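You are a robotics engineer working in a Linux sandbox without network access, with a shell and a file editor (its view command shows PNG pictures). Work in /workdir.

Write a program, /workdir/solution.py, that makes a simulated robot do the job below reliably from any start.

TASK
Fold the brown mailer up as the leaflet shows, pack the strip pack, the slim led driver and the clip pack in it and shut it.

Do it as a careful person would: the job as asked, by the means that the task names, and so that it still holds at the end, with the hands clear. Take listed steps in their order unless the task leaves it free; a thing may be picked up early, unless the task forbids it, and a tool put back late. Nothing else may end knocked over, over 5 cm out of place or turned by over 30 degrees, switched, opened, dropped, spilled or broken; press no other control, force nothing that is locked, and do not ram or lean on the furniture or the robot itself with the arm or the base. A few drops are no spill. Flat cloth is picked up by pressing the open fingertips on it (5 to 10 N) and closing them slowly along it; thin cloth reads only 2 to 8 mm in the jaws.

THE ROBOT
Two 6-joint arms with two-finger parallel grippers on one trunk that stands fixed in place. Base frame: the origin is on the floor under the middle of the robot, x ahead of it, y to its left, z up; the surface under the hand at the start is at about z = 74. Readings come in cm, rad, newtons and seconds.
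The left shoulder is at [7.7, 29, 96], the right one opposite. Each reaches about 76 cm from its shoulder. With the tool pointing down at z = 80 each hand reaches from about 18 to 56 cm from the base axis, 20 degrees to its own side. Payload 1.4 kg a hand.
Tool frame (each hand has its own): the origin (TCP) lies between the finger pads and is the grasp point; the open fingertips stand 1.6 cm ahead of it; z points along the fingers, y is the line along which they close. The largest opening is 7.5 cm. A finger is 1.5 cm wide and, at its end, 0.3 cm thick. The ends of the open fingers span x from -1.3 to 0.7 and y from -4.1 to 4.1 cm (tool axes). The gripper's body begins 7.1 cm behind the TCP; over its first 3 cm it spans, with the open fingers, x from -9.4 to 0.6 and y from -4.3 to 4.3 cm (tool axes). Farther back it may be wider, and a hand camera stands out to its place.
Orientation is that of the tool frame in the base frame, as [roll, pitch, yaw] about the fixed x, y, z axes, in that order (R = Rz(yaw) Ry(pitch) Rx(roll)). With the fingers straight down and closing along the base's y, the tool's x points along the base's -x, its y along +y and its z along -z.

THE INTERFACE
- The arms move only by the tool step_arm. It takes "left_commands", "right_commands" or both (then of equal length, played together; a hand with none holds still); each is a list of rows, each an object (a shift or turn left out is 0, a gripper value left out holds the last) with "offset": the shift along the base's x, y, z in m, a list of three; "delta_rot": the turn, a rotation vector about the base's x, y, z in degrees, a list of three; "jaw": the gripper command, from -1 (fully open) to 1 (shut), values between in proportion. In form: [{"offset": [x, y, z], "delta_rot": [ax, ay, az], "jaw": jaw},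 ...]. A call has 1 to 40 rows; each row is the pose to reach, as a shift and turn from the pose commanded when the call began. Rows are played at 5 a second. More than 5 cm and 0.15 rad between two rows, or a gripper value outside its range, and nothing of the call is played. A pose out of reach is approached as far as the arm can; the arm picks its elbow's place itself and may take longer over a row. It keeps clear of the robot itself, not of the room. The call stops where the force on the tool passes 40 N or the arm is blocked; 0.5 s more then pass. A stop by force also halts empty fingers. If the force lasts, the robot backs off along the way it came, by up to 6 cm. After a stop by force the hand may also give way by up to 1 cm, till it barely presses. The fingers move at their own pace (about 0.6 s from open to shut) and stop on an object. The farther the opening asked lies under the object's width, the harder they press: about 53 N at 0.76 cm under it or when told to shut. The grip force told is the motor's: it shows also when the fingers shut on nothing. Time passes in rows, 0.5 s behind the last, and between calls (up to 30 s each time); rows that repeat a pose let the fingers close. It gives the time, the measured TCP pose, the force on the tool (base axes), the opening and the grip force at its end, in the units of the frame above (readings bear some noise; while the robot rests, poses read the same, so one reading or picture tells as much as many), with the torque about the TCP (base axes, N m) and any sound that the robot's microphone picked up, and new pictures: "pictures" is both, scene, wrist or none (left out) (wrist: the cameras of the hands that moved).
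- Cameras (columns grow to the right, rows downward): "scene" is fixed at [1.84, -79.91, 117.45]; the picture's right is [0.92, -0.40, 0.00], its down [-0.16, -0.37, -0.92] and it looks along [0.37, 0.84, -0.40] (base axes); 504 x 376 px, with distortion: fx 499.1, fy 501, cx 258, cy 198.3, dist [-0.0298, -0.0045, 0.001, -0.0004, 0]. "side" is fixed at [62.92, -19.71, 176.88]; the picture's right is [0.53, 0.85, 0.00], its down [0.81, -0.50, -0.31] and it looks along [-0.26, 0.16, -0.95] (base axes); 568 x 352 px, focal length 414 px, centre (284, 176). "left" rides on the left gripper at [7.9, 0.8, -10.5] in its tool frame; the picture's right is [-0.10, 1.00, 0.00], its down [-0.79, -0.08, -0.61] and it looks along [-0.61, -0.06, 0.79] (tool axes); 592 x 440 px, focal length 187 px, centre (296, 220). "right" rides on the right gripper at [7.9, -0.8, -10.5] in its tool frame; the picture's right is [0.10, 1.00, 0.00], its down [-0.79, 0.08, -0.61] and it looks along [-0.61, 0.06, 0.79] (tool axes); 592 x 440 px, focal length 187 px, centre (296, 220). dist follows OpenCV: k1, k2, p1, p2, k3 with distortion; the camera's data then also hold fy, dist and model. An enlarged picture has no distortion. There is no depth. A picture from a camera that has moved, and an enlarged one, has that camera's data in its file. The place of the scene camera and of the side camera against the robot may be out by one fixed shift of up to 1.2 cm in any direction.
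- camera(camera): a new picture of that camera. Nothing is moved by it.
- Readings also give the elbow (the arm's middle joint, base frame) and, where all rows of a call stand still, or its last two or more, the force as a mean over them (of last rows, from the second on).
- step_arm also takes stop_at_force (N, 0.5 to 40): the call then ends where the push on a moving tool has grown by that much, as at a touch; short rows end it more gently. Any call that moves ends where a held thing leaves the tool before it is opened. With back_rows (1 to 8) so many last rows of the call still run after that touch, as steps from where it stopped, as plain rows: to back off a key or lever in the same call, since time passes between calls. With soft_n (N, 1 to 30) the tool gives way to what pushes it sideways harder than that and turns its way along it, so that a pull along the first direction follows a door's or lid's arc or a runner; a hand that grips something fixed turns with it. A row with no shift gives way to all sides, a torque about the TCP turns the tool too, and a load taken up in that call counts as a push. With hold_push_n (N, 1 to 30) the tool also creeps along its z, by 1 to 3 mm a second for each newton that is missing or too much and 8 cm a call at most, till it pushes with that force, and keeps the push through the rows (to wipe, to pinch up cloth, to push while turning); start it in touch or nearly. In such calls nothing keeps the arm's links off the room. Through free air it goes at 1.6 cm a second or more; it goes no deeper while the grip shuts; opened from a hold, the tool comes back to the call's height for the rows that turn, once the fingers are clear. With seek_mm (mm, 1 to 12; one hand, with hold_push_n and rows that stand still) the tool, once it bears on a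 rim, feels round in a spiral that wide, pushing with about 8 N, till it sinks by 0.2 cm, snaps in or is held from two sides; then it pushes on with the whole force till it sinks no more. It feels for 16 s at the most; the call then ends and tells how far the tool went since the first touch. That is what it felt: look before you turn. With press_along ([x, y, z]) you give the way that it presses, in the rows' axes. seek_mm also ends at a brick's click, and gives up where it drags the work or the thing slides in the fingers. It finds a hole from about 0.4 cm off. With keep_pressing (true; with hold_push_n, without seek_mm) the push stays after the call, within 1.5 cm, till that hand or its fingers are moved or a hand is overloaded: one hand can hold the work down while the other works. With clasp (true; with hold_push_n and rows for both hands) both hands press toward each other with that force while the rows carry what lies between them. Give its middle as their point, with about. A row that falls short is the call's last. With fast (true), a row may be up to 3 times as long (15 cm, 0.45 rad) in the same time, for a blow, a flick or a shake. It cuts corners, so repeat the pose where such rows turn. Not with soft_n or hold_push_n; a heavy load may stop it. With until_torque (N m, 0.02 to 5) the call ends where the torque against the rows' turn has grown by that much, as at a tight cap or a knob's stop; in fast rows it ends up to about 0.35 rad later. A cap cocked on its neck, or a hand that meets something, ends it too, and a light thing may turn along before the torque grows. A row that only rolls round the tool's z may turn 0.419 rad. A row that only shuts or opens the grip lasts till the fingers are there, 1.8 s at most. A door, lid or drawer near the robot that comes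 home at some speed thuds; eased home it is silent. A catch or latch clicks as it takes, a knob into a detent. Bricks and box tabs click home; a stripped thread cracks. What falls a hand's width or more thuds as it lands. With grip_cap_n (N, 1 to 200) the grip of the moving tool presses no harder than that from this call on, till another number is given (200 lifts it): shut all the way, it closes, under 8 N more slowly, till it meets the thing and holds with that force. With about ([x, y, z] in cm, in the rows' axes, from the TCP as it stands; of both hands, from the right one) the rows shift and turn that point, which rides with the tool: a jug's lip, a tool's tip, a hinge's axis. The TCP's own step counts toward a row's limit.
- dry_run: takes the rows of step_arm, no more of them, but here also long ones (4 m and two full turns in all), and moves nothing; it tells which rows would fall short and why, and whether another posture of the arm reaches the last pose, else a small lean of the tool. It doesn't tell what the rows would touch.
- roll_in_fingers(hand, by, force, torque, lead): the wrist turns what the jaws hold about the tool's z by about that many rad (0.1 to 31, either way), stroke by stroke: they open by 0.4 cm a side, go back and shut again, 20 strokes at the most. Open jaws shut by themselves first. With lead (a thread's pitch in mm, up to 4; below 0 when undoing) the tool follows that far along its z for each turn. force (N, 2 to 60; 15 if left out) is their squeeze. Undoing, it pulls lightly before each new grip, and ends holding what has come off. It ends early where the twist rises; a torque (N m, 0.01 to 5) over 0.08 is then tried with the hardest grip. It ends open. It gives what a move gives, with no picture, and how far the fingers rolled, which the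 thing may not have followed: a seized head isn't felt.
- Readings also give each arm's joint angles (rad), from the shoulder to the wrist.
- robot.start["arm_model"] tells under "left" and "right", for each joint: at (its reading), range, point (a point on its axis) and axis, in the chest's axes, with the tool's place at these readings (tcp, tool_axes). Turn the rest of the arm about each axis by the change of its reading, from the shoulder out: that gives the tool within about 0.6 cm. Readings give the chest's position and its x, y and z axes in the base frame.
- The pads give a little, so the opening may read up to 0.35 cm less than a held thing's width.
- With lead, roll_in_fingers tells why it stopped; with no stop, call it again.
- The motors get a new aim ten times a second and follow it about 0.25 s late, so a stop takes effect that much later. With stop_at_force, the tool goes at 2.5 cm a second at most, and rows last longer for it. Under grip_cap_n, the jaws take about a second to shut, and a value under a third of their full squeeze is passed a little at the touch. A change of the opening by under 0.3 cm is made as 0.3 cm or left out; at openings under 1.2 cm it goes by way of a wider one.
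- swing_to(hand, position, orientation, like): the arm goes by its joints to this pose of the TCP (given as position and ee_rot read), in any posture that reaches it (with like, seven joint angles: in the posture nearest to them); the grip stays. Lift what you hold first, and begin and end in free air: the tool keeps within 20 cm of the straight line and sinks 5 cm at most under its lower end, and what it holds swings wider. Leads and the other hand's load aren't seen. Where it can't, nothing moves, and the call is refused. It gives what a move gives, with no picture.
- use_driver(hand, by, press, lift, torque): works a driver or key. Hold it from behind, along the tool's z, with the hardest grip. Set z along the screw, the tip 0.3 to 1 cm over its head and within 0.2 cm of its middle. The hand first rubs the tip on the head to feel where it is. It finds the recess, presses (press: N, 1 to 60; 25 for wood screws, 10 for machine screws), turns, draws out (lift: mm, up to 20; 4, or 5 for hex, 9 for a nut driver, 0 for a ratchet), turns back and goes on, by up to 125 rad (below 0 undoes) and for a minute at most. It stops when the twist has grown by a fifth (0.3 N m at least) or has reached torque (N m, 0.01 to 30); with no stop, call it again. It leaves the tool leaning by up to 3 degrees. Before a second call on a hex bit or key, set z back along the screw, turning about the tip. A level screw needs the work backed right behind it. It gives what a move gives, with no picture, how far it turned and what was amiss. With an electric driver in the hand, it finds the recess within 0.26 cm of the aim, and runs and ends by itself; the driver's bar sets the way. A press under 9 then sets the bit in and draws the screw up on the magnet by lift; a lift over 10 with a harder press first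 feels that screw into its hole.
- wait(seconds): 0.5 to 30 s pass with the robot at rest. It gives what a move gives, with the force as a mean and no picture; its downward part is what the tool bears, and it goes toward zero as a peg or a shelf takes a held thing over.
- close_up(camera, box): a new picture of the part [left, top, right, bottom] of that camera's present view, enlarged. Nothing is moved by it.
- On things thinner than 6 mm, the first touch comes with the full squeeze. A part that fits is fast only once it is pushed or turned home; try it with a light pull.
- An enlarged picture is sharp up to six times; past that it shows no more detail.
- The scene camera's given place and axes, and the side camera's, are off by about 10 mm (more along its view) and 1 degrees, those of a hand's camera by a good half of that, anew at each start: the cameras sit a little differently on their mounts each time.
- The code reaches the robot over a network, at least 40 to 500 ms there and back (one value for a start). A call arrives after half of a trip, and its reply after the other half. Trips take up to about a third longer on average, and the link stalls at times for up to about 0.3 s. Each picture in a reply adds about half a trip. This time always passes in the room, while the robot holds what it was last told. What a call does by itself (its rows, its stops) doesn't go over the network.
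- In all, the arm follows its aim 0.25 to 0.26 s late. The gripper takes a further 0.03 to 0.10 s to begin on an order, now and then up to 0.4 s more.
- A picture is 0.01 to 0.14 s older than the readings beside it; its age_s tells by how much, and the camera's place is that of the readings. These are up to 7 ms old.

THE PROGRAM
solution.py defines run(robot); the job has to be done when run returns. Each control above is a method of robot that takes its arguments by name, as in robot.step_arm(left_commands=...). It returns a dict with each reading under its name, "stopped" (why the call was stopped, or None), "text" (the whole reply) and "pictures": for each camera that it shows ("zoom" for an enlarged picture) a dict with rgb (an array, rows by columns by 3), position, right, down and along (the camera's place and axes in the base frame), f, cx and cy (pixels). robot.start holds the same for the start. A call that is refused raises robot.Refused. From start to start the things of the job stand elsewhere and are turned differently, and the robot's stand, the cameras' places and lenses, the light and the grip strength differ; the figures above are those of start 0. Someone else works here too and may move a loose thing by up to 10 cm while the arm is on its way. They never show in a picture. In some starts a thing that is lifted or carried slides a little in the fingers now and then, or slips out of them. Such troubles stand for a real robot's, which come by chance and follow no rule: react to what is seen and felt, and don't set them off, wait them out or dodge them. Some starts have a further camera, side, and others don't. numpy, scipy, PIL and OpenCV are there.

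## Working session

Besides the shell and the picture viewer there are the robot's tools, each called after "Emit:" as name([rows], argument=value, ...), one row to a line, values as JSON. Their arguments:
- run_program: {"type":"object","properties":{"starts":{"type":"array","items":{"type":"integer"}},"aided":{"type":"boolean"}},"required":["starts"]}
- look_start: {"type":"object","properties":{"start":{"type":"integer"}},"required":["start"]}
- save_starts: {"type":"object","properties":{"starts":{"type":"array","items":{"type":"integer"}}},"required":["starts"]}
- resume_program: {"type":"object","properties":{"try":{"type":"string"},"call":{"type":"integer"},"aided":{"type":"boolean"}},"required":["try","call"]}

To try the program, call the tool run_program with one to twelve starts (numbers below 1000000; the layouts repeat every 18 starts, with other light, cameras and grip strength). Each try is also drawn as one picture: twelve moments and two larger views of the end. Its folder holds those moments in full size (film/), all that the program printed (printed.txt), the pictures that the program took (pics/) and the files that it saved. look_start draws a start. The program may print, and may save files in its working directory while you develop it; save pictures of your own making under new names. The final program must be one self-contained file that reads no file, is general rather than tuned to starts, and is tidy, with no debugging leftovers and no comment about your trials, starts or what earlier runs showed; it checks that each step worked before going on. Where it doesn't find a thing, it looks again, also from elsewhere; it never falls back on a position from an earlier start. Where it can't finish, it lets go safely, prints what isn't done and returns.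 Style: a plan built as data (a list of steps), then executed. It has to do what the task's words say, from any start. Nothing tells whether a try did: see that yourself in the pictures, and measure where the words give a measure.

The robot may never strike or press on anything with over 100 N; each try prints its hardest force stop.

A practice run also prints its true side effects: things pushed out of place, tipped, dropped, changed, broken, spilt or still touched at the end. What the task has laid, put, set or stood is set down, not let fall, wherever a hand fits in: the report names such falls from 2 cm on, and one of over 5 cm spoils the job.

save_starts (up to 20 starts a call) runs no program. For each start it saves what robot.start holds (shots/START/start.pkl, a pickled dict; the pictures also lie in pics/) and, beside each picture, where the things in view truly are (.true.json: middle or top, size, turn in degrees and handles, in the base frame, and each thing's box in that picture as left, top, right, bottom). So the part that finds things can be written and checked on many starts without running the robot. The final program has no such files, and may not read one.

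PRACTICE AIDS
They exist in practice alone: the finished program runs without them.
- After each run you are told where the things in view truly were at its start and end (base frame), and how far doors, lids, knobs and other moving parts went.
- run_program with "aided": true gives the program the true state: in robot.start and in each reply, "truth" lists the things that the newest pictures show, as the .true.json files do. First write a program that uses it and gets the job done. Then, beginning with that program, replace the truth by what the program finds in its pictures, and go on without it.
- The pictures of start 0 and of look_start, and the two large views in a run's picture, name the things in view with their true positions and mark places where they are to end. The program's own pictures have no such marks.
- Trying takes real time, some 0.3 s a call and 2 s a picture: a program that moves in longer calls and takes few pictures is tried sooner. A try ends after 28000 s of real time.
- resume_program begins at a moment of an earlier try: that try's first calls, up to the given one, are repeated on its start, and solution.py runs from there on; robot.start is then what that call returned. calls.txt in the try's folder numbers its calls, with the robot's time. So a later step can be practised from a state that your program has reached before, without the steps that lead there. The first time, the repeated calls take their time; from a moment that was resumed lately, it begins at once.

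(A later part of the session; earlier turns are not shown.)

```bash
cd /workdir && cat src/d_job.py src/d_setup.py src/e_poses.py
```

```text
# ------------------------------------------------------------------------- moving the hands

OPEN = 7.5


class Job:
    """The robot's two hands, and what is known of the mailer and the things to pack."""

    def __init__(self, robot):
        self.robot, self.reading = robot, robot.start
        self.aims = {hand: self.read(hand) for hand in SIDE}
        self.arms = {hand: Arm(hand, inverse(self.read(hand)) @ View(robot.start['pictures'][hand]).pose)
                     for hand in SIDE}
        self.place = flat(35, 0, 0)
        self.angles = dict.fromkeys(PANELS, 0.0)
        self.things = {}
        self.heard = ''

    def call(self, control, **arguments):
        reply = getattr(self.robot, control)(**arguments)
        if 'left_position' in reply:
            self.reading = reply
        self.heard += ' '.join(re.findall('heard: (.*)', reply['text']))
        return reply

    def read(self, hand):
        axes = Rotation.from_euler('xyz', self.reading[hand + '_ee_rot']).as_matrix()
        return pose(self.reading[hand + '_position'], axes)

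    def width(self, hand):
        return self.reading[hand + '_width']

    def to_room(self, hand, frame):
        return self.place @ mirrored(hand, frame)

    def from_room(self, hand, frame):
        return mirrored(hand, inverse(self.place) @ frame)

    def true(self, hand):
        return self.arms[hand].true(self.read(hand))

    def at(self, hand):
        return self.from_room(hand, self.true(hand))

    def aim(self, hand):
        return self.from_room(hand, self.arms[hand].true(self.aims[hand]))

    def margin(self, hand, poses):
        return min(self.arms[hand].margin(self.to_room(hand, frame)) for frame in poses)

    def pushing(self, hand, frame, force, part=FINGER_END):
        """The aim that makes a part of the tool exert a force when the tool is at this pose."""
        mirror = np.array([1, SIDE[hand], 1])
        force = self.place[:3, :3] @ (mirror * force)
        return self.from_room(hand, self.arms[hand].sprung(self.to_room(hand, frame), force, mirror * part))

    def command(self, hand, frame):
        aim = self.aims[hand]
        return {'offset': ((frame[:3, 3] - aim[:3, 3]) / 100).tolist(),
                'delta_rot': np.degrees(rotation_vector(frame[:3, :3] @ aim[:3, :3].T)).tolist()}

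    def play(self, rows, widths, **options):
        """Plays rows of poses as the robot reads them. Tells whether it stopped at a touch."""
        hitches = 0
        while any(rows.values()):
            commands = {}
            for hand, way in rows.items():
                commands[hand + '_commands'] = [self.command(hand, frame) for frame in way[:40]]
                for row, width in zip(commands[hand + '_commands'], widths.get(hand, [])):
                    row['jaw'] = float(np.clip(1 - 2 * width / OPEN, -1, 1))
            reply = self.call('step_arm', **commands, **options)
            stopped = reply['stopped'] or ''
            short = re.search(r'out of reach.*?row (\d+) \((.*?short by ([\d.]+) cm and ([\d.]+) rad)', reply['text'])
            hitches += bool(stopped or short)
            if 'now the measured one' in stopped:
                count = len(next(iter(rows.values())))
                rows = {hand: rows.get(hand, [self.aims[hand]] * count) for hand in SIDE}
            self.aims.update({hand: self.read(hand) if stopped or short else way[:40][-1]
                              for hand, way in rows.items()})
            if not stopped and not short:
                done = 40
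            elif 'as much as was asked' in stopped:
                return True
            elif 'left the tool' in stopped and hitches < 20:
                done = int(re.search(r'row (\d+)', stopped).group(1)) - 1
            elif not stopped and float(short.group(3)) < 2.5 and float(short.group(4)) < 0.12 and hitches < 8:
                done = int(short.group(1))
            else:
                raise Trouble(stopped or short.group(2))
            bridge, _ = self.lay_out({hand: way[done:done + 1] for hand, way in rows.items()}, 4)
            widths = {hand: [*np.repeat(way[done:done + 1], len(bridge[hand])), *way[done + 1:]]
                      for hand, way in widths.items()}
            rows = {hand: bridge[hand] + way[done + 1:] for hand, way in rows.items()}
        return False

    def lay_out(self, ways, step):
        """Rows from the present aims through the ways' poses, and the row at which each is reached."""
        rows, last, marks = {hand: [] for hand in ways}, dict(self.aims), []
        for goals in zip(*ways.values()):
            count = 1
            for hand, goal in zip(ways, goals):
                axes = [self.arms[hand].between(last[hand], goal, share)[:3, :3] for share in np.linspace(0, 1, 7)]
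                turn = 6 * max(np.linalg.norm(rotation_vector(b @ a.T)) for a, b in zip(axes, axes[1:]))
                distance = np.linalg.norm(goal[:3, 3] - last[hand][:3, 3])
                count = max(count, int(np.ceil(max(distance / step, turn / 0.12) - 1e-6)))
            for hand, goal in zip(ways, goals):
                rows[hand] += [self.arms[hand].between(last[hand], goal, (k + 1) / count) for k in range(count)]
                last[hand] = goal
            marks.append(len(rows[hand]) - 1)
        return rows, marks

    def travel(self, ways, widths=None, step=2.5, hold=0, **options):
        """Leads hands through true poses in the room; a width is one for all poses or one for each."""
        ways = {hand: [self.arms[hand].told(frame) for frame in np.reshape(way, (-1, 4, 4))]
                for hand, way in ways.items()}
        rows, marks = self.lay_out(ways, step)
        rows = {hand: way + way[-1:] * hold for hand, way in rows.items()}
        widths = {hand: np.interp(np.arange(len(rows[hand])), marks, np.broadcast_to(width, len(marks)))
                  for hand, width in (widths or {}).items() if width is not None}
        return self.play(rows, widths, **options)

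    def move_both(self, ways, widths=None, **options):
        return self.travel({hand: self.to_room(hand, np.array(way)) for hand, way in ways.items()},
                           widths, **options)

    def move(self, hand, way, width=None, **options):
        return self.move_both({hand: way}, {hand: width}, **options)

    def grip(self, hand, frame, low=0.1, high=0.8):
        """Shuts the fingers at a pose, anew if they stop short of a firm grip. Tells whether they hold card."""
        self.move(hand, frame, 0, step=1, hold=2)
        for _ in range(3):
            if self.reading[hand + '_grasp_force'] < 25:
                self.move(hand, frame, self.width(hand) + 0.35, hold=1)
                self.move(hand, frame, 0, hold=2)
        return low < self.width(hand) < high

    def let_go(self, hand, width=3, back=7):
        here = self.at(hand)
        self.move(hand, here, width, hold=2)
        self.move(hand, backed(here, back), step=3)

    def settle(self, hand, frame):
        """Aims beyond a pose by what the hand lags behind; the aim's height is the pose's."""
        here, aim = self.at(hand), self.aim(hand)
        position = aim[:3, 3] + frame[:3, 3] - here[:3, 3]
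        position[2] = frame[2, 3]
        self.move(hand, pose(position, frame[:3, :3] @ here[:3, :3].T @ aim[:3, :3]), step=0.6, hold=1)

    def look(self, doubts=None, hands=SIDE, shift=1.0):
        """Measures the mailer's place, doubtful by shift, and the angles named: name -> (guess, doubt)."""
        views = [self.view(hand) for hand in hands]
        doubts = doubts or {}
        self.angles.update({name: guess for name, (guess, _) in doubts.items()})
        self.place, self.angles = fit_mailer(
            views, self.place, self.angles, {name: doubt for name, (_, doubt) in doubts.items()}, shift)

    def view(self, hand):
        picture = self.call('camera', camera=hand)['pictures'][hand]
        view, arm = View(picture), self.arms[hand]
        view.pose = self.true(hand) @ arm.mount
        view.mark_gripper(self.true(hand), self.width(hand))
        return view


# ---------------------------------------------------------- finding the blank, calibrating

# From the middle of the blank: ahead, outward, up; azimuth and tilt of the fingers; roll.
CALIBRATION_POSES = ((0, 14, 16, 0, 10, 0), (6, 12, 9, -50, 35, 60), (-2, 17, 7, -80, 40, -50),
                     (8, 14, 14, -20, 25, -60), (2, 13, 8, -10, 5, 60), (10, 17, 11, -60, 45, 10),
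                     (0, 10, 6, -40, 20, -10))


def look_for_blank(job):
    for x, y in ((34, 14), (42, 22), (30, 26)):
        job.travel({hand: mirrored(hand, tool([x, y, TABLE + 22], -UP, -U)) for hand in SIDE},
                   dict.fromkeys(SIDE, OPEN), step=4, hold=1)
        job.place, score = find_blank([job.view(hand) for hand in SIDE])
        if score > 0.45:
            return
    raise Trouble('the blank was not found')


def solve_errors(job, cameras, fingertips):
    """Fits both arms' errors and the blank's place to the camera poses and fingertips that were seen."""
    start = job.place

    def misses(state):
        job.place = start @ flat(*state[36:], 0)
        for arm, errors in zip(job.arms.values(), state[:36].reshape(2, 18)):
            arm.set_errors(errors)
        views = []
        for arm, joints, camera, weight in cameras:
            error = inverse(job.place @ camera) @ arm.true_at(joints) @ arm.mount
            views.append(weight @ np.r_[error[:3, 3], rotation_vector(error[:3, :3])])
        return views

    def costs(state):
        terms = [miss / (1 + miss @ miss / 40) ** 0.25 for miss in misses(state)]
        for arm, width, rays in fingertips:
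            tips = apply(inverse(arm.mount), np.add(FINGER_CORNER, width / 2 * V) * [[1, -1, 1], [1, 1, 1]])
            terms.append((tips[:, :2] / tips[:, 2:] - rays).ravel() / 0.0015)
        return np.concatenate(terms + [state / np.r_[Arm.SPREAD, Arm.SPREAD, 10, 10, 30]])

    first = np.concatenate([arm.errors for arm in job.arms.values()] + [np.zeros(3)])
    return np.linalg.norm(np.reshape(misses(least_squares(costs, first, max_nfev=8).x), (-1, 6)), axis=1)


def calibrate(job):
    """Views of the flat blank from many postures tell where hands and cameras truly are."""
    for _ in range(3):
        look_for_blank(job)
        middle = flat(np.clip(job.place[0, 3], 33, 40), job.place[1, 3] / 2, 0)
        cameras, fingertips = [], []
        for u, v, z, azimuth, tilt, roll in CALIBRATION_POSES:
            axes = hinge(np.zeros(3), heading(azimuth - 90), tilt) @ flat(0, 0, roll, 0) @ tool(UP, -UP, -U)
            job.travel({hand: middle @ mirrored(hand, pose([u, v, z], axes[:3, :3])) for hand in SIDE}, step=4, hold=2)
            for hand, arm in job.arms.items():
                view = job.view(hand)
                fit = Fit([view], job.place, job.angles, dict.fromkeys(PANELS, 0.01), 0.001, (1.5, 0.07))
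                if fit.matches > 100 and fit.support > 0.6:
                    doubt = np.linalg.inv(fit.information[-6:, -6:]) + np.diag(np.repeat([0.05, 0.003], 3) ** 2)
                    cameras.append((arm, arm.joints(job.read(hand)), inverse(job.place) @ fit.cameras[0],
                                    np.linalg.cholesky(np.linalg.inv(doubt)).T))
                tips = find_fingertips(view, job.true(hand), job.width(hand))
                if tips is not None:
                    fingertips.append((arm, job.width(hand), (tips - view.centre) / view.focus))
            misses = solve_errors(job, cameras, fingertips)
        if np.sum(misses < 8) >= 12:
            return
    raise Trouble('the views of the blank did not agree')


# ----------------------------------------------------------------------- poses of the hands

LOOKOUT = tool([-7, 15, 21], lean(-62, 38), -U)
ASIDE = shifted(LOOKOUT, 8 * V)


def finger(which, width):
    """The end of one finger, on the side of the tool's y that is given by the sign."""
    return np.array([0.08, which * width / 2, 1.6])


def ear_panel(wall, wall_angle, ear_angle):
    return panel(f'left {wall} ear', {wall: wall_angle, f'left {wall} ear': ear_angle})


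def holder(height):
    """Shut fingers that hold the flat blank down."""
    return tool([8, 3, height], lean(-50, 18), V)


def on_ear(ear, reach, tilt=12, skew=0, width=4):
    """The lower of two open fingers at the back ear of the flat blank."""
    point = apply(ear_panel('back', 0, ear), [9.3, EAR_V + reach, -CARD / 2])
    return tool(point, lean(-90 - skew, tilt), heading(180 - skew), finger(1, width))


def low_grip(wall, ear, slant=22):
    """A grip on a back ear that is possible while its wall is low."""
    return ear_panel('back', wall, ear) @ tool([9, EAR_V + 2.1, 0], heading(-90 - slant), -U)


def high_grip(wall, ear):
    """A grip on a back ear that is possible once its wall is steep."""
    return ear_panel('back', wall, ear) @ tool([9.6, EAR_V + 2.1, 0], heading(-136), U)


def clamp(wall=90):
    """A grip on the front wall over its top edge."""
    return panel('front', {'front': wall}) @ tool([-10.1, 6, 0], heading(-33), V, TCP)


def scoop(wall, u, height, width):
    """The clamp's attitude, with its lower fingertip at a given place."""
    axes = clamp(wall)[:3, :3]
    return pose([u, 5.2, height] - axes @ finger(-np.sign(axes[2, 1]), width), axes)


# By the ear's angle: azimuth and tilt of the fingers, azimuth of the camera, height on the wall.
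EAR_SWEEP = {'back': {-30: (-90, 38, 200, 2.4), 20: (-90, 38, 215, 2.2), 60: (-88, 36, 242, 1.6),
                      100: (-65, 33, 250, 1.4), 135: (-54, 35, 258, 1.4), 165: (-41, 41, 258, 1.4)},
             'front': {-30: (-70, 34, 240, 2.2), 20: (-70, 34, 240, 2.0), 60: (-80, 32, 250, 1.6),
                       100: (-86, 27, 255, 1.4), 135: (-92, 27, 255, 1.4), 165: (-100, 25, 255, 1.4)}}


def ear_sweep(wall, wall_angle, ear):
    """Shut fingers behind an ear, and the way they push it."""
    table = EAR_SWEEP[wall]
    azimuth, tilt, camera, height = (np.interp(ear, list(table), column) for column in zip(*table.values()))
    frame = ear_panel(wall, wall_angle, ear)
    point = apply(frame, [(BASE_U + height) * (1 if wall == 'back' else -1), EAR_V + 4.5, -0.35])
    return tool(point, lean(azimuth, tilt), heading(camera)), frame[:3, 2]


def behind_lid(wall):
    """Shut fingers behind the upper corner of the lid, which stands in line with the back wall."""
    return tool(apply(panel('lid', {'back': wall}), [23.2, 7.2, -0.14]), lean(-82, 62), -U, (0.7, 0, 1.6))


BOTH_EARS = tool([1, EAR_V, 1.2], lean(0, 35), -U)


def astride(height):
    """The fingers on either side of a side wall."""
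    return tool([-1, 9.5, height], lean(0, 26), -U)


def side_tool(point, tilt, part):
    """The fingers close along v and are tilted inward."""
    return tool(point, cos(26) * lean(-90, tilt) + sin(26) * U, -U, part)


def roller(outer, fold, tilt, width):
    """One finger on the inner wall, which is folded so far from the outer one; and the way it pushes."""
    frame = panel('left inner', {'left outer': outer, 'left top': fold / 2, 'left inner': fold / 2})
    return side_tool(apply(frame, [-1.5, INNER_V + 4, -0.2]), tilt, (0.3, -width / 2 - 0.05, 1.6)), frame[:3, 2]


def roller_span(fold):
    """The tilt and width that put the roller's other finger on the upright outer wall."""
    tilt = min(50, 90 - fold / 2)
    inner = apply(roller(90, fold, tilt, 0)[0], (0.3, -0.05, 1.6))
    return tilt, min(7.4, (10.05 - inner[1]) / cos(tilt))


def squeezer(tilt, width, height):
    """The outer finger low on the outer wall."""
    return side_tool([-1.5, 10.02, height], tilt, (0.3, width / 2, 1.6))


def lid_grip(back):
    """A grip on the upright lid and its flat wing."""
    return tool(apply(panel('lid', {'back': back}), [LID_U + 8, 6.7, 0]), lean(-90, 52), UP)


def wing_roller(back, wing, gap):
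    """One finger on the wing, the other a gap behind the lid: pose, width and the way it pushes."""
    angles = {'back': back, 'left wing': wing}
    frame = panel('left wing', angles)
    point = apply(frame, [LID_U + 6.3, WING_V + 4.5, -CARD / 2 - 0.22 * max(0, cos(wing))])
    rear = apply(panel('lid', angles), [LID_U + 6.3, 0, -CARD / 2])[0] + gap
    width = max(0, rear - point[0])
    return tool(point + width / 2 * U, lean(-90, 52), UP), width, frame[:3, 2]


def tuck_sweep(back, tuck):
    """Shut fingers behind the tuck flap of the upright lid, and the way they push it."""
    frame = panel('tuck', {'back': back, 'tuck': tuck})
    part = (np.interp(tuck, [60, 120], [0.65, 0.1]), 0, 1.6)
    return tool(apply(frame, [TUCK_U + 4.6, 0, -CARD / 2]), lean(-75, 45), -U, part), frame[:3, 2]


def cross_tool(point, tilt, slant, part):
    """The fingers close along u; they are tilted toward the lid and slanted inward."""
    return tool(point, cos(slant) * lean(0, tilt) - sin(slant) * V, V, part)


def nudger(u, height):
    """Shut fingers in the box, tilted so as to pass between the front wall and the lid."""
    return cross_tool([u, 0, height], np.interp(u, [-1.1, 1, 2.3, 4.4], [9, 15, 20, 26]), 15, FINGER_END)


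PEEK = cross_tool([0, -4, 10], 12, 0, FINGER_END)


def lid_cup(lid, tuck, tilt, slack):
    """One finger on the tuck flap, the other on the lid or some slack off it: pose and width."""
    angles = {'back': 90, 'lid': lid, 'tuck': tuck}
    point, top = apply(panel('tuck', angles), [TUCK_U + 4, -3, -CARD / 2]), panel('lid', angles)
    width = (apply(top, [LID_U, 0, -CARD / 2]) - point) @ top[:3, 2] / (lean(0, tilt + 90) @ top[:3, 2]) + slack
    return cross_tool(point, tilt, np.interp(lid, [0, 40], [45, 22]), finger(-1, width)), width


def lid_press(lid, tilt, width):
    """The rear finger on the lid."""
    point = apply(panel('lid', {'back': 90, 'lid': lid}), [LID_U + 7.5, -3, -CARD / 2])
    return cross_tool(point, tilt, 22, finger(1, width))


def backstop(gap):
    """Shut fingers behind the back wall."""
    return tool([6.04 + gap, 1.5, 4], lean(-90, 62), -U, (0.65, 0, 1.6))
```

```bash
cd /workdir && cat src/f_fold.py
```

```text
# ----------------------------------------------------------------------- folding the walls

MIDDLE = flat(38, 0, 0)


def require(condition, trouble):
    if not condition:
        raise Trouble(trouble)


def carried(job, hand, goal, frame, share=1.0):
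    """Where a pose gets to when the mailer is moved that share of the way to a goal in the room."""
    return job.from_room(hand, blend(job.place, goal, share) @ mirrored(hand, frame))


def raising(job, hand):
    """The way of a hand that raises the back wall by its ear, and brings the mailer to the middle."""
    return [carried(job, hand, MIDDLE, low_grip(wall, 42), share) for wall, share in (
        (15, 0), (25, 0.15), (35, 0.4), (45, 0.65), (58, 0.9), (73, 1))]


def first_grip(job):
    """The hand that reaches its back ear best, the skew with which it pries and the slant of its grip."""
    def merit(choice):
        hand, skew, slant = choice
        poses = [on_ear(0, 6.3), on_ear(28, 7.5), on_ear(22, 9, 45, skew, 3), on_ear(5, 6.8, 45, skew, 3),
                 low_grip(0, 45, slant)]
        margin = min(job.margin(hand, poses + raising(job, hand) * (slant == 22)), job.margin(OTHER[hand], [holder(0)]))
        return (True, slant, -abs(skew), margin) if margin > 0.11 else (False, 0, 0, margin)

    best = max(((hand, skew, slant) for hand in SIDE for skew in (0, 12, 24, 33) for slant in (22, 10, 0)), key=merit)
    require(merit(best)[-1] > 0, 'no hand reaches a back ear')
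    return best


def pry_ear(job, hand, force):
    """Lifts a flat ear by pushing a fingertip against its cut edge and raising it."""
    def on_edge(ear, push, reach=5.56):
        axes = ear_panel('back', 0, ear)[:3, :3]
        return job.pushing(hand, shifted(on_ear(ear, reach), felt), axes @ [0, -push, min(2, ear / 8)], tip)

    tip, felt = finger(1, 4), np.zeros(3)
    job.move(hand, [shifted(on_ear(0, 6.7), height * UP) for height in (3, 0.8, -0.35)], 4, step=1, hold=1)
    felt[2] = apply(job.at(hand), tip)[2] - 0.08
    job.move(hand, [on_edge(0, 0, 6.7), on_edge(0, 0, 4.9), on_edge(0, force, 5.2)], step=0.4, hold=1)
    felt[1] = apply(job.at(hand), tip)[1] - EAR_V - 5.56
    if felt[1] > -1.4:
        job.move(hand, [on_edge(ear, force) for ear in range(5, 51, 5)], step=0.4, hold=1)
    job.move(hand, [on_edge(35, 0), on_edge(28, 0, 7.5)], step=0.8)


def take_back_ear(job, hand, skew, slant):
    helper, ear, ready = OTHER[hand], hand + ' back ear', on_ear(22, 9, 45, skew, 3)
    job.move_both({hand: ready, helper: holder(10)}, {hand: 3, helper: 0}, step=4)
    job.look({ear: (job.angles[ear], 5)}, shift=2)
    job.move(helper, [holder(1.5), holder(0.6), holder(-0.7)], step=1.2)
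    for force in (7, 9, 7, 11, 9):
        if job.angles[ear] < 10:
            pry_ear(job, hand, force)
            job.move(hand, ready, 3)
            job.look({ear: (12, 10)})
        if job.angles[ear] >= 10:
            job.move(hand, [on_ear(angle, reach, 45, skew, 3) for angle, reach in (
                (15, 7.5), (5, 6.8), (6, 4.8), (25, 4.6), (43, 4.4), (43, 2.4))], 3, step=1)
            job.move(hand, low_grip(0, 45, slant), 1.2)
            if job.grip(hand, low_grip(0, 45, slant)):
                job.move(helper, [holder(0.8), holder(12)], step=3)
                return
            job.let_go(hand, 3)
            job.move(hand, ready)
            job.look({ear: (12, 10)})
    raise Trouble('the back ear could not be lifted')


def bring_blank_near(job):
    """Draws the blank to where a hand can take a back ear with the slant that it needs."""
    hand, skew, slant = first_grip(job)
    if slant < 22:
        take_back_ear(job, hand, skew, slant)
        goal = flat(min(37, job.place[0, 3]), 3 * SIDE[hand], 14 * SIDE[hand])
        job.move(hand, [carried(job, hand, goal, low_grip(4, 45, slant), share) for share in (0, 0.5, 1)], step=1.5)
        job.place = goal
        job.move(hand, low_grip(0, 33, slant), step=1)
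        job.let_go(hand, 2.5)
        job.look({hand + ' back ear': (20, 10)}, shift=2)


def raise_back_wall(job):
    """One hand raises the wall by its ear, then both take the ears from above."""
    hand, skew, slant = first_grip(job)
    helper = OTHER[hand]
    take_back_ear(job, hand, skew, slant)
    job.travel({helper: MIDDLE @ mirrored(helper, tool([-2, 22, 16], lean(-50, 18), V))}, {helper: 3}, step=4)
    job.move(hand, raising(job, hand), step=1.3, hold=1)
    job.place = MIDDLE
    job.move(helper, backed(high_grip(70, 0), 8), step=4)
    for _ in range(3):
        job.look({'back': (71, 5), 'base': (0, 2), hand + ' back ear': (40, 5)}, shift=1.5)
        wall = job.angles['back'] - job.angles['base']
        job.move(helper, [backed(high_grip(wall, 0), 4), high_grip(wall, 0)], 3, step=1.5)
        if job.grip(helper, high_grip(wall, 0)):
            break
        job.let_go(helper)
    require(job.width(helper) < 1, 'the raised back wall could not be taken over')
    job.move(hand, low_grip(wall, 35), 3, hold=3)
    job.move(hand, backed(low_grip(wall, 30), 7), step=2)
    job.move(helper, high_grip(92, 0), step=1, hold=1)
    for _ in range(3):
        job.move(hand, backed(shifted(high_grip(90, 0), -U), 8), 4.5, step=2)
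        job.look({'back': (89, 4), 'base': (1, 2), hand + ' back ear': (20, 8)})
        job.move(hand, shifted(high_grip(90, 0), -2.6 * sin(job.angles[hand + ' back ear']) * U), step=2)
        if job.grip(hand, high_grip(90, 0)):
            return
        job.let_go(hand, 4)
    raise Trouble('the second back ear could not be taken')


def crease_back_wall(job):
    """Bends the wall far over, so that it will stand upright by itself."""
    def bend(stages, **options):
        job.move_both({hand: [job.pushing(hand, high_grip(wall, ear), force * panel('back', {'back': wall})[:3, 2], TCP)
                              for wall, ear, force in stages] for hand in SIDE}, step=1, **options)

    goal = flat(46.5, 0, 0)
    job.move_both({hand: carried(job, hand, goal, high_grip(92, 0)) for hand in SIDE}, step=1.5, hold=1)
    job.place = goal
    job.look({'back': (90, 4), 'base': (1, 2), 'left back ear': (0, 4), 'right back ear': (0, 4)})
    bend([(110, -15, 4), (130, -40, 5), (150, -62, 7), (164, -80, 11)], hold=12)
    bend([(150, -62, 3), (130, -40, 2), (110, -15, 1), (92, 0, 0), (90, 12, 0)], hold=1)
    require(all(0.1 < job.width(hand) < 0.8 for hand in SIDE), 'a back ear slipped out')


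def raise_front_wall(job):
    """The right hand tips the blank back, the left one takes the front wall from below."""
    goal = flat(44.5, -1.5, -8)
    job.move_both({hand: carried(job, hand, goal, high_grip(88, 4)) for hand in SIDE}, step=1.5, hold=1)
    job.place = goal
    job.let_go('left', 3, 4.5)
    job.move('right', [high_grip(75, 2), high_grip(63, 0)], step=1, hold=1)
    job.move('left', tool([-2, 20, 17], lean(-80, 30), -U), 5, step=4)
    for _ in range(3):
        job.move('left', shifted(scoop(56, -13, 8, 5), 3 * V), 5, step=4)
        job.look({'base': (10, 5), 'back': (74, 5), 'front': (job.angles['front'], 8), 'left back ear': (-4, 6)})
        job.move('left', [scoop(56, -13.8, 4, 5), scoop(55, -13.4, 0.8, 5), scoop(50, -10, 0.7, 5)], step=1.2)
        job.move('left', [scoop(50, -9.6, 2.5, 5), scoop(50, -9.6, 2.5, 2.5), scoop(50, -8.4, 2.9, 0.3)],
                 [5, 2.5, 0.9], step=0.4)
        if job.grip('left', scoop(50, -8.4, 2.9, 0.3)):
            break
        job.let_go('left', 5)
    require(job.width('left') < 0.8, 'the front wall could not be taken')
    job.move('right', high_grip(63, 0), 3, hold=2)
    job.move('right', [backed(high_grip(63, 0), 5), shifted(backed(high_grip(63, 0), 5), [-3, 3, 6])], step=2)
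    job.move('left', [shifted(clamp(wall), UP) for wall in (60, 75, 94)], step=1.2, hold=1)
    require(0.1 < job.width('left') < 0.8, 'the front wall slipped out')
    job.move('left', shifted(clamp(94), -2 * UP), step=0.25, stop_at_force=7)
    job.move('right', LOOKOUT, 0, step=4)
    job.look({'base': (0, 1), 'front': (90, 4), 'back': (78, 8), 'right back ear': (-4, 6)}, shift=1.5)


def centre_mailer(job):
    """The hand on the front wall brings the mailer to where both hands can work on it."""
    goal, start = flat(40, 0, 0), job.aim('left')
    end = carried(job, 'left', goal, start)
    job.move('left', [shifted(start, 0.4 * UP), shifted(end, 0.4 * UP), end], step=1.5, hold=1)
    job.place = goal
    job.look({'base': (0, 1), 'front': (90, 3), 'back': (job.angles['back'], 3)}, shift=1.5)
    upright = clamp()
    upright[2, 3] = job.at('left')[2, 3] - 0.2
    job.settle('left', upright)
    job.look({'base': (0, 1), 'front': (90, 2), 'back': (job.angles['back'], 2)})


def fold_ear(job, hand, wall):
    """Sweeps an ear far round, so that it springs back to square."""
    def sweep(ear):
        return ear_sweep(wall, job.angles[wall], ear)[0]

    def push(ear):
        frame, way = ear_sweep(wall, job.angles[wall], ear)
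        return job.pushing(hand, frame, max(0, 0.8 + 0.024 * ear) * way)

    first = min(job.angles[f'{hand} {wall} ear'], 40)
    start = sweep(first - 18)
    job.move(hand, [shifted(start, [0, 7, 6]), shifted(start, [0, 3, 0.5])], 0, step=3)
    job.move(hand, [start] + [push(ear) for ear in (*np.arange(first, 100, 15), *np.linspace(110, 165, 5))],
             step=1.2, hold=2)
    job.move(hand, [sweep(ear) for ear in (140, 115, 90, 65)] + [shifted(sweep(65), [0, 3, 6])], step=2)


def fold_ears(job, hand):
    todo = ['back', 'front']
    for _ in range(3):
        for wall in todo:
            fold_ear(job, hand, wall)
        job.move(hand, LOOKOUT, step=4)
        job.look({'back': (job.angles['back'], 8), 'front': (90, 2),
                  f'{hand} back ear': (88, 30), f'{hand} front ear': (88, 30)})
        todo = [wall for wall in ('back', 'front') if job.angles[f'{hand} {wall} ear'] < 70]
        if not todo:
            return
    raise Trouble(f'a {hand} ear did not fold')


def change_hands(job, hand):
    """A hand takes the front wall over from the other."""
    for _ in range(3):
        job.move(hand, backed(clamp(), 7), 4, step=3)
        job.move(hand, clamp(), step=1.5)
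        if job.grip(hand, clamp()):
            break
        job.let_go(hand, 4)
    require(job.width(hand) < 0.8, 'the front wall could not be taken over')
    job.let_go(OTHER[hand])
    job.settle(hand, shifted(clamp(), -0.3 * UP))
    job.move(OTHER[hand], LOOKOUT, 0, step=4)
    job.look({'front': (90, 2), 'back': (job.angles['back'], 3)})


def hold_both_walls(job, hand):
    """Sets the back wall upright; then one grip on the overlapping ears holds both walls."""
    aim = 87
    for _ in range(4):
        if job.angles['back'] > 85:
            break
        start = behind_lid(job.angles['back'] - 8)
        job.move(hand, [shifted(backed(start, 7), [-5, 2, 1]), backed(start, 5), start], 0, step=3)
        job.move(hand, [behind_lid(80), behind_lid(aim)], step=1.2, hold=1)
        job.move(hand, [behind_lid(83), behind_lid(81), backed(behind_lid(81), 7)], step=2)
        job.move(hand, LOOKOUT, step=4)
        job.look({'back': (87, 4), 'front': (90, 2)})
        aim += min(88 - job.angles['back'], 6)
    for _ in range(3):
        job.move(hand, [shifted(BOTH_EARS, [-3, 7, 9]), shifted(BOTH_EARS, 7 * UP)], 3.5, step=3)
        job.move(hand, BOTH_EARS, step=1.5, hold=1)
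        if job.grip(hand, BOTH_EARS):
            job.let_go(OTHER[hand])
            return
        job.let_go(hand, 3.5)
    raise Trouble('the ears could not be gripped')


def raise_side(job, hand):
    """The holding hand lifts the mailer a little, so that the fingers get under the flat side."""
    def under(v, height):
        return side_tool([-2.5, v, height], np.interp(v, [22, 26], [50, 36]), FINGER_END)

    helper = OTHER[hand]
    held = job.aim(helper)
    job.move_both({helper: shifted(held, 2.5 * UP), hand: under(27, 6)}, {hand: 0}, step=3)
    job.move(hand, [under(26, 0.9), under(22, 0.9)], step=1.3)
    job.move_both({helper: held, hand: roller(18, 0, 50, 0)[0]}, step=1)
    job.move(hand, [rolling(job, hand, outer, 0, 50, 0, 1.2 + outer / 60) for outer in (30, 45)], step=1.5)


def rolling(job, hand, outer, fold, tilt, width, force):
    frame, way = roller(outer, fold, tilt, width)
    return job.pushing(hand, frame, force * way, (0.3, -width / 2, 1.6))


def roll_side(job, hand):
    """Stands the outer wall up, and rolls the inner one over the ears and down."""
    job.move(hand, [rolling(job, hand, outer, 0, 50, 0, 1.2 + outer / 60) for outer in (60, 75, 90)], 0,
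             step=1.5, hold=1)
    stages = [(20, 50, 2, 3.5), (40, 50, 4.4, 4)]
    stages += [(fold, roller_span(fold)[0], roller_span(fold)[1] + 0.4, 3) for fold in (60, 75, 90)]
    job.move(hand, [rolling(job, hand, 90, *stage) for stage in stages], [stage[2] for stage in stages],
             step=1, hold=1)
    folds = (105, 120, 135)
    job.move(hand, [roller(90, fold, *roller_span(fold))[0] for fold in folds],
             [roller_span(fold)[1] for fold in folds], step=0.6, hold=2)
    job.move(hand, [squeezer(15, 4.6, 1.6), squeezer(8, 4.2, 1)], [4.6, 4.2], step=0.5)
    job.move(hand, [squeezer(2 * (width - 1), width, 1) for width in (3, 2, 0.9)], [3, 2, 0.9], step=0.3)


def seat_side(job, hand):
    """Squeezes the inner wall against the outer one and presses its tabs into their slots."""
    def on_top(height):
        return tool([-0.5, 9.3, height], lean(0, 20), -U)

    job.move(hand, squeezer(0, 0.9, 1), 0, hold=1)
    doubled = 0.6 < job.width(hand) < 1.3
    job.move(hand, squeezer(0, 0.9, 1), 3)
    job.move(hand, astride(9), step=3)
    job.move(hand, on_top(8.5), 0, hold=2)
    job.move(hand, [on_top(7.3), on_top(5.9)], step=0.4, hold=2)
    job.move(hand, on_top(9))
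    return doubled


def lock_side(job, hand):
    job.move(hand, LOOKOUT, 0, step=4)
    job.angles['front'] = 88
    job.look({'back': (job.angles['back'], 2)})
    raise_side(job, hand)
    job.angles.update({hand + ' top': 10, hand + ' inner': 9})
    job.look({hand + ' outer': (36, 5)})
    job.heard = ''
    roll_side(job, hand)
    seat_side(job, hand)
    job.angles.update({hand + ' outer': 90, hand + ' top': 90, hand + ' inner': 90})


def hold_locked_side(job, hand):
    job.move(hand, astride(9), 3, hold=1)
    job.move(hand, astride(3))
    require(job.grip(hand, astride(3), 0.6, 1.3), 'the locked side could not be gripped')
    job.let_go(OTHER[hand])


def let_go_of_box(job, hand):
    job.let_go(hand, 3, 8)
    job.move_both(dict.fromkeys(SIDE, LOOKOUT), step=4)
    job.look({'back': (90, 2), 'front': (90, 2)})
```

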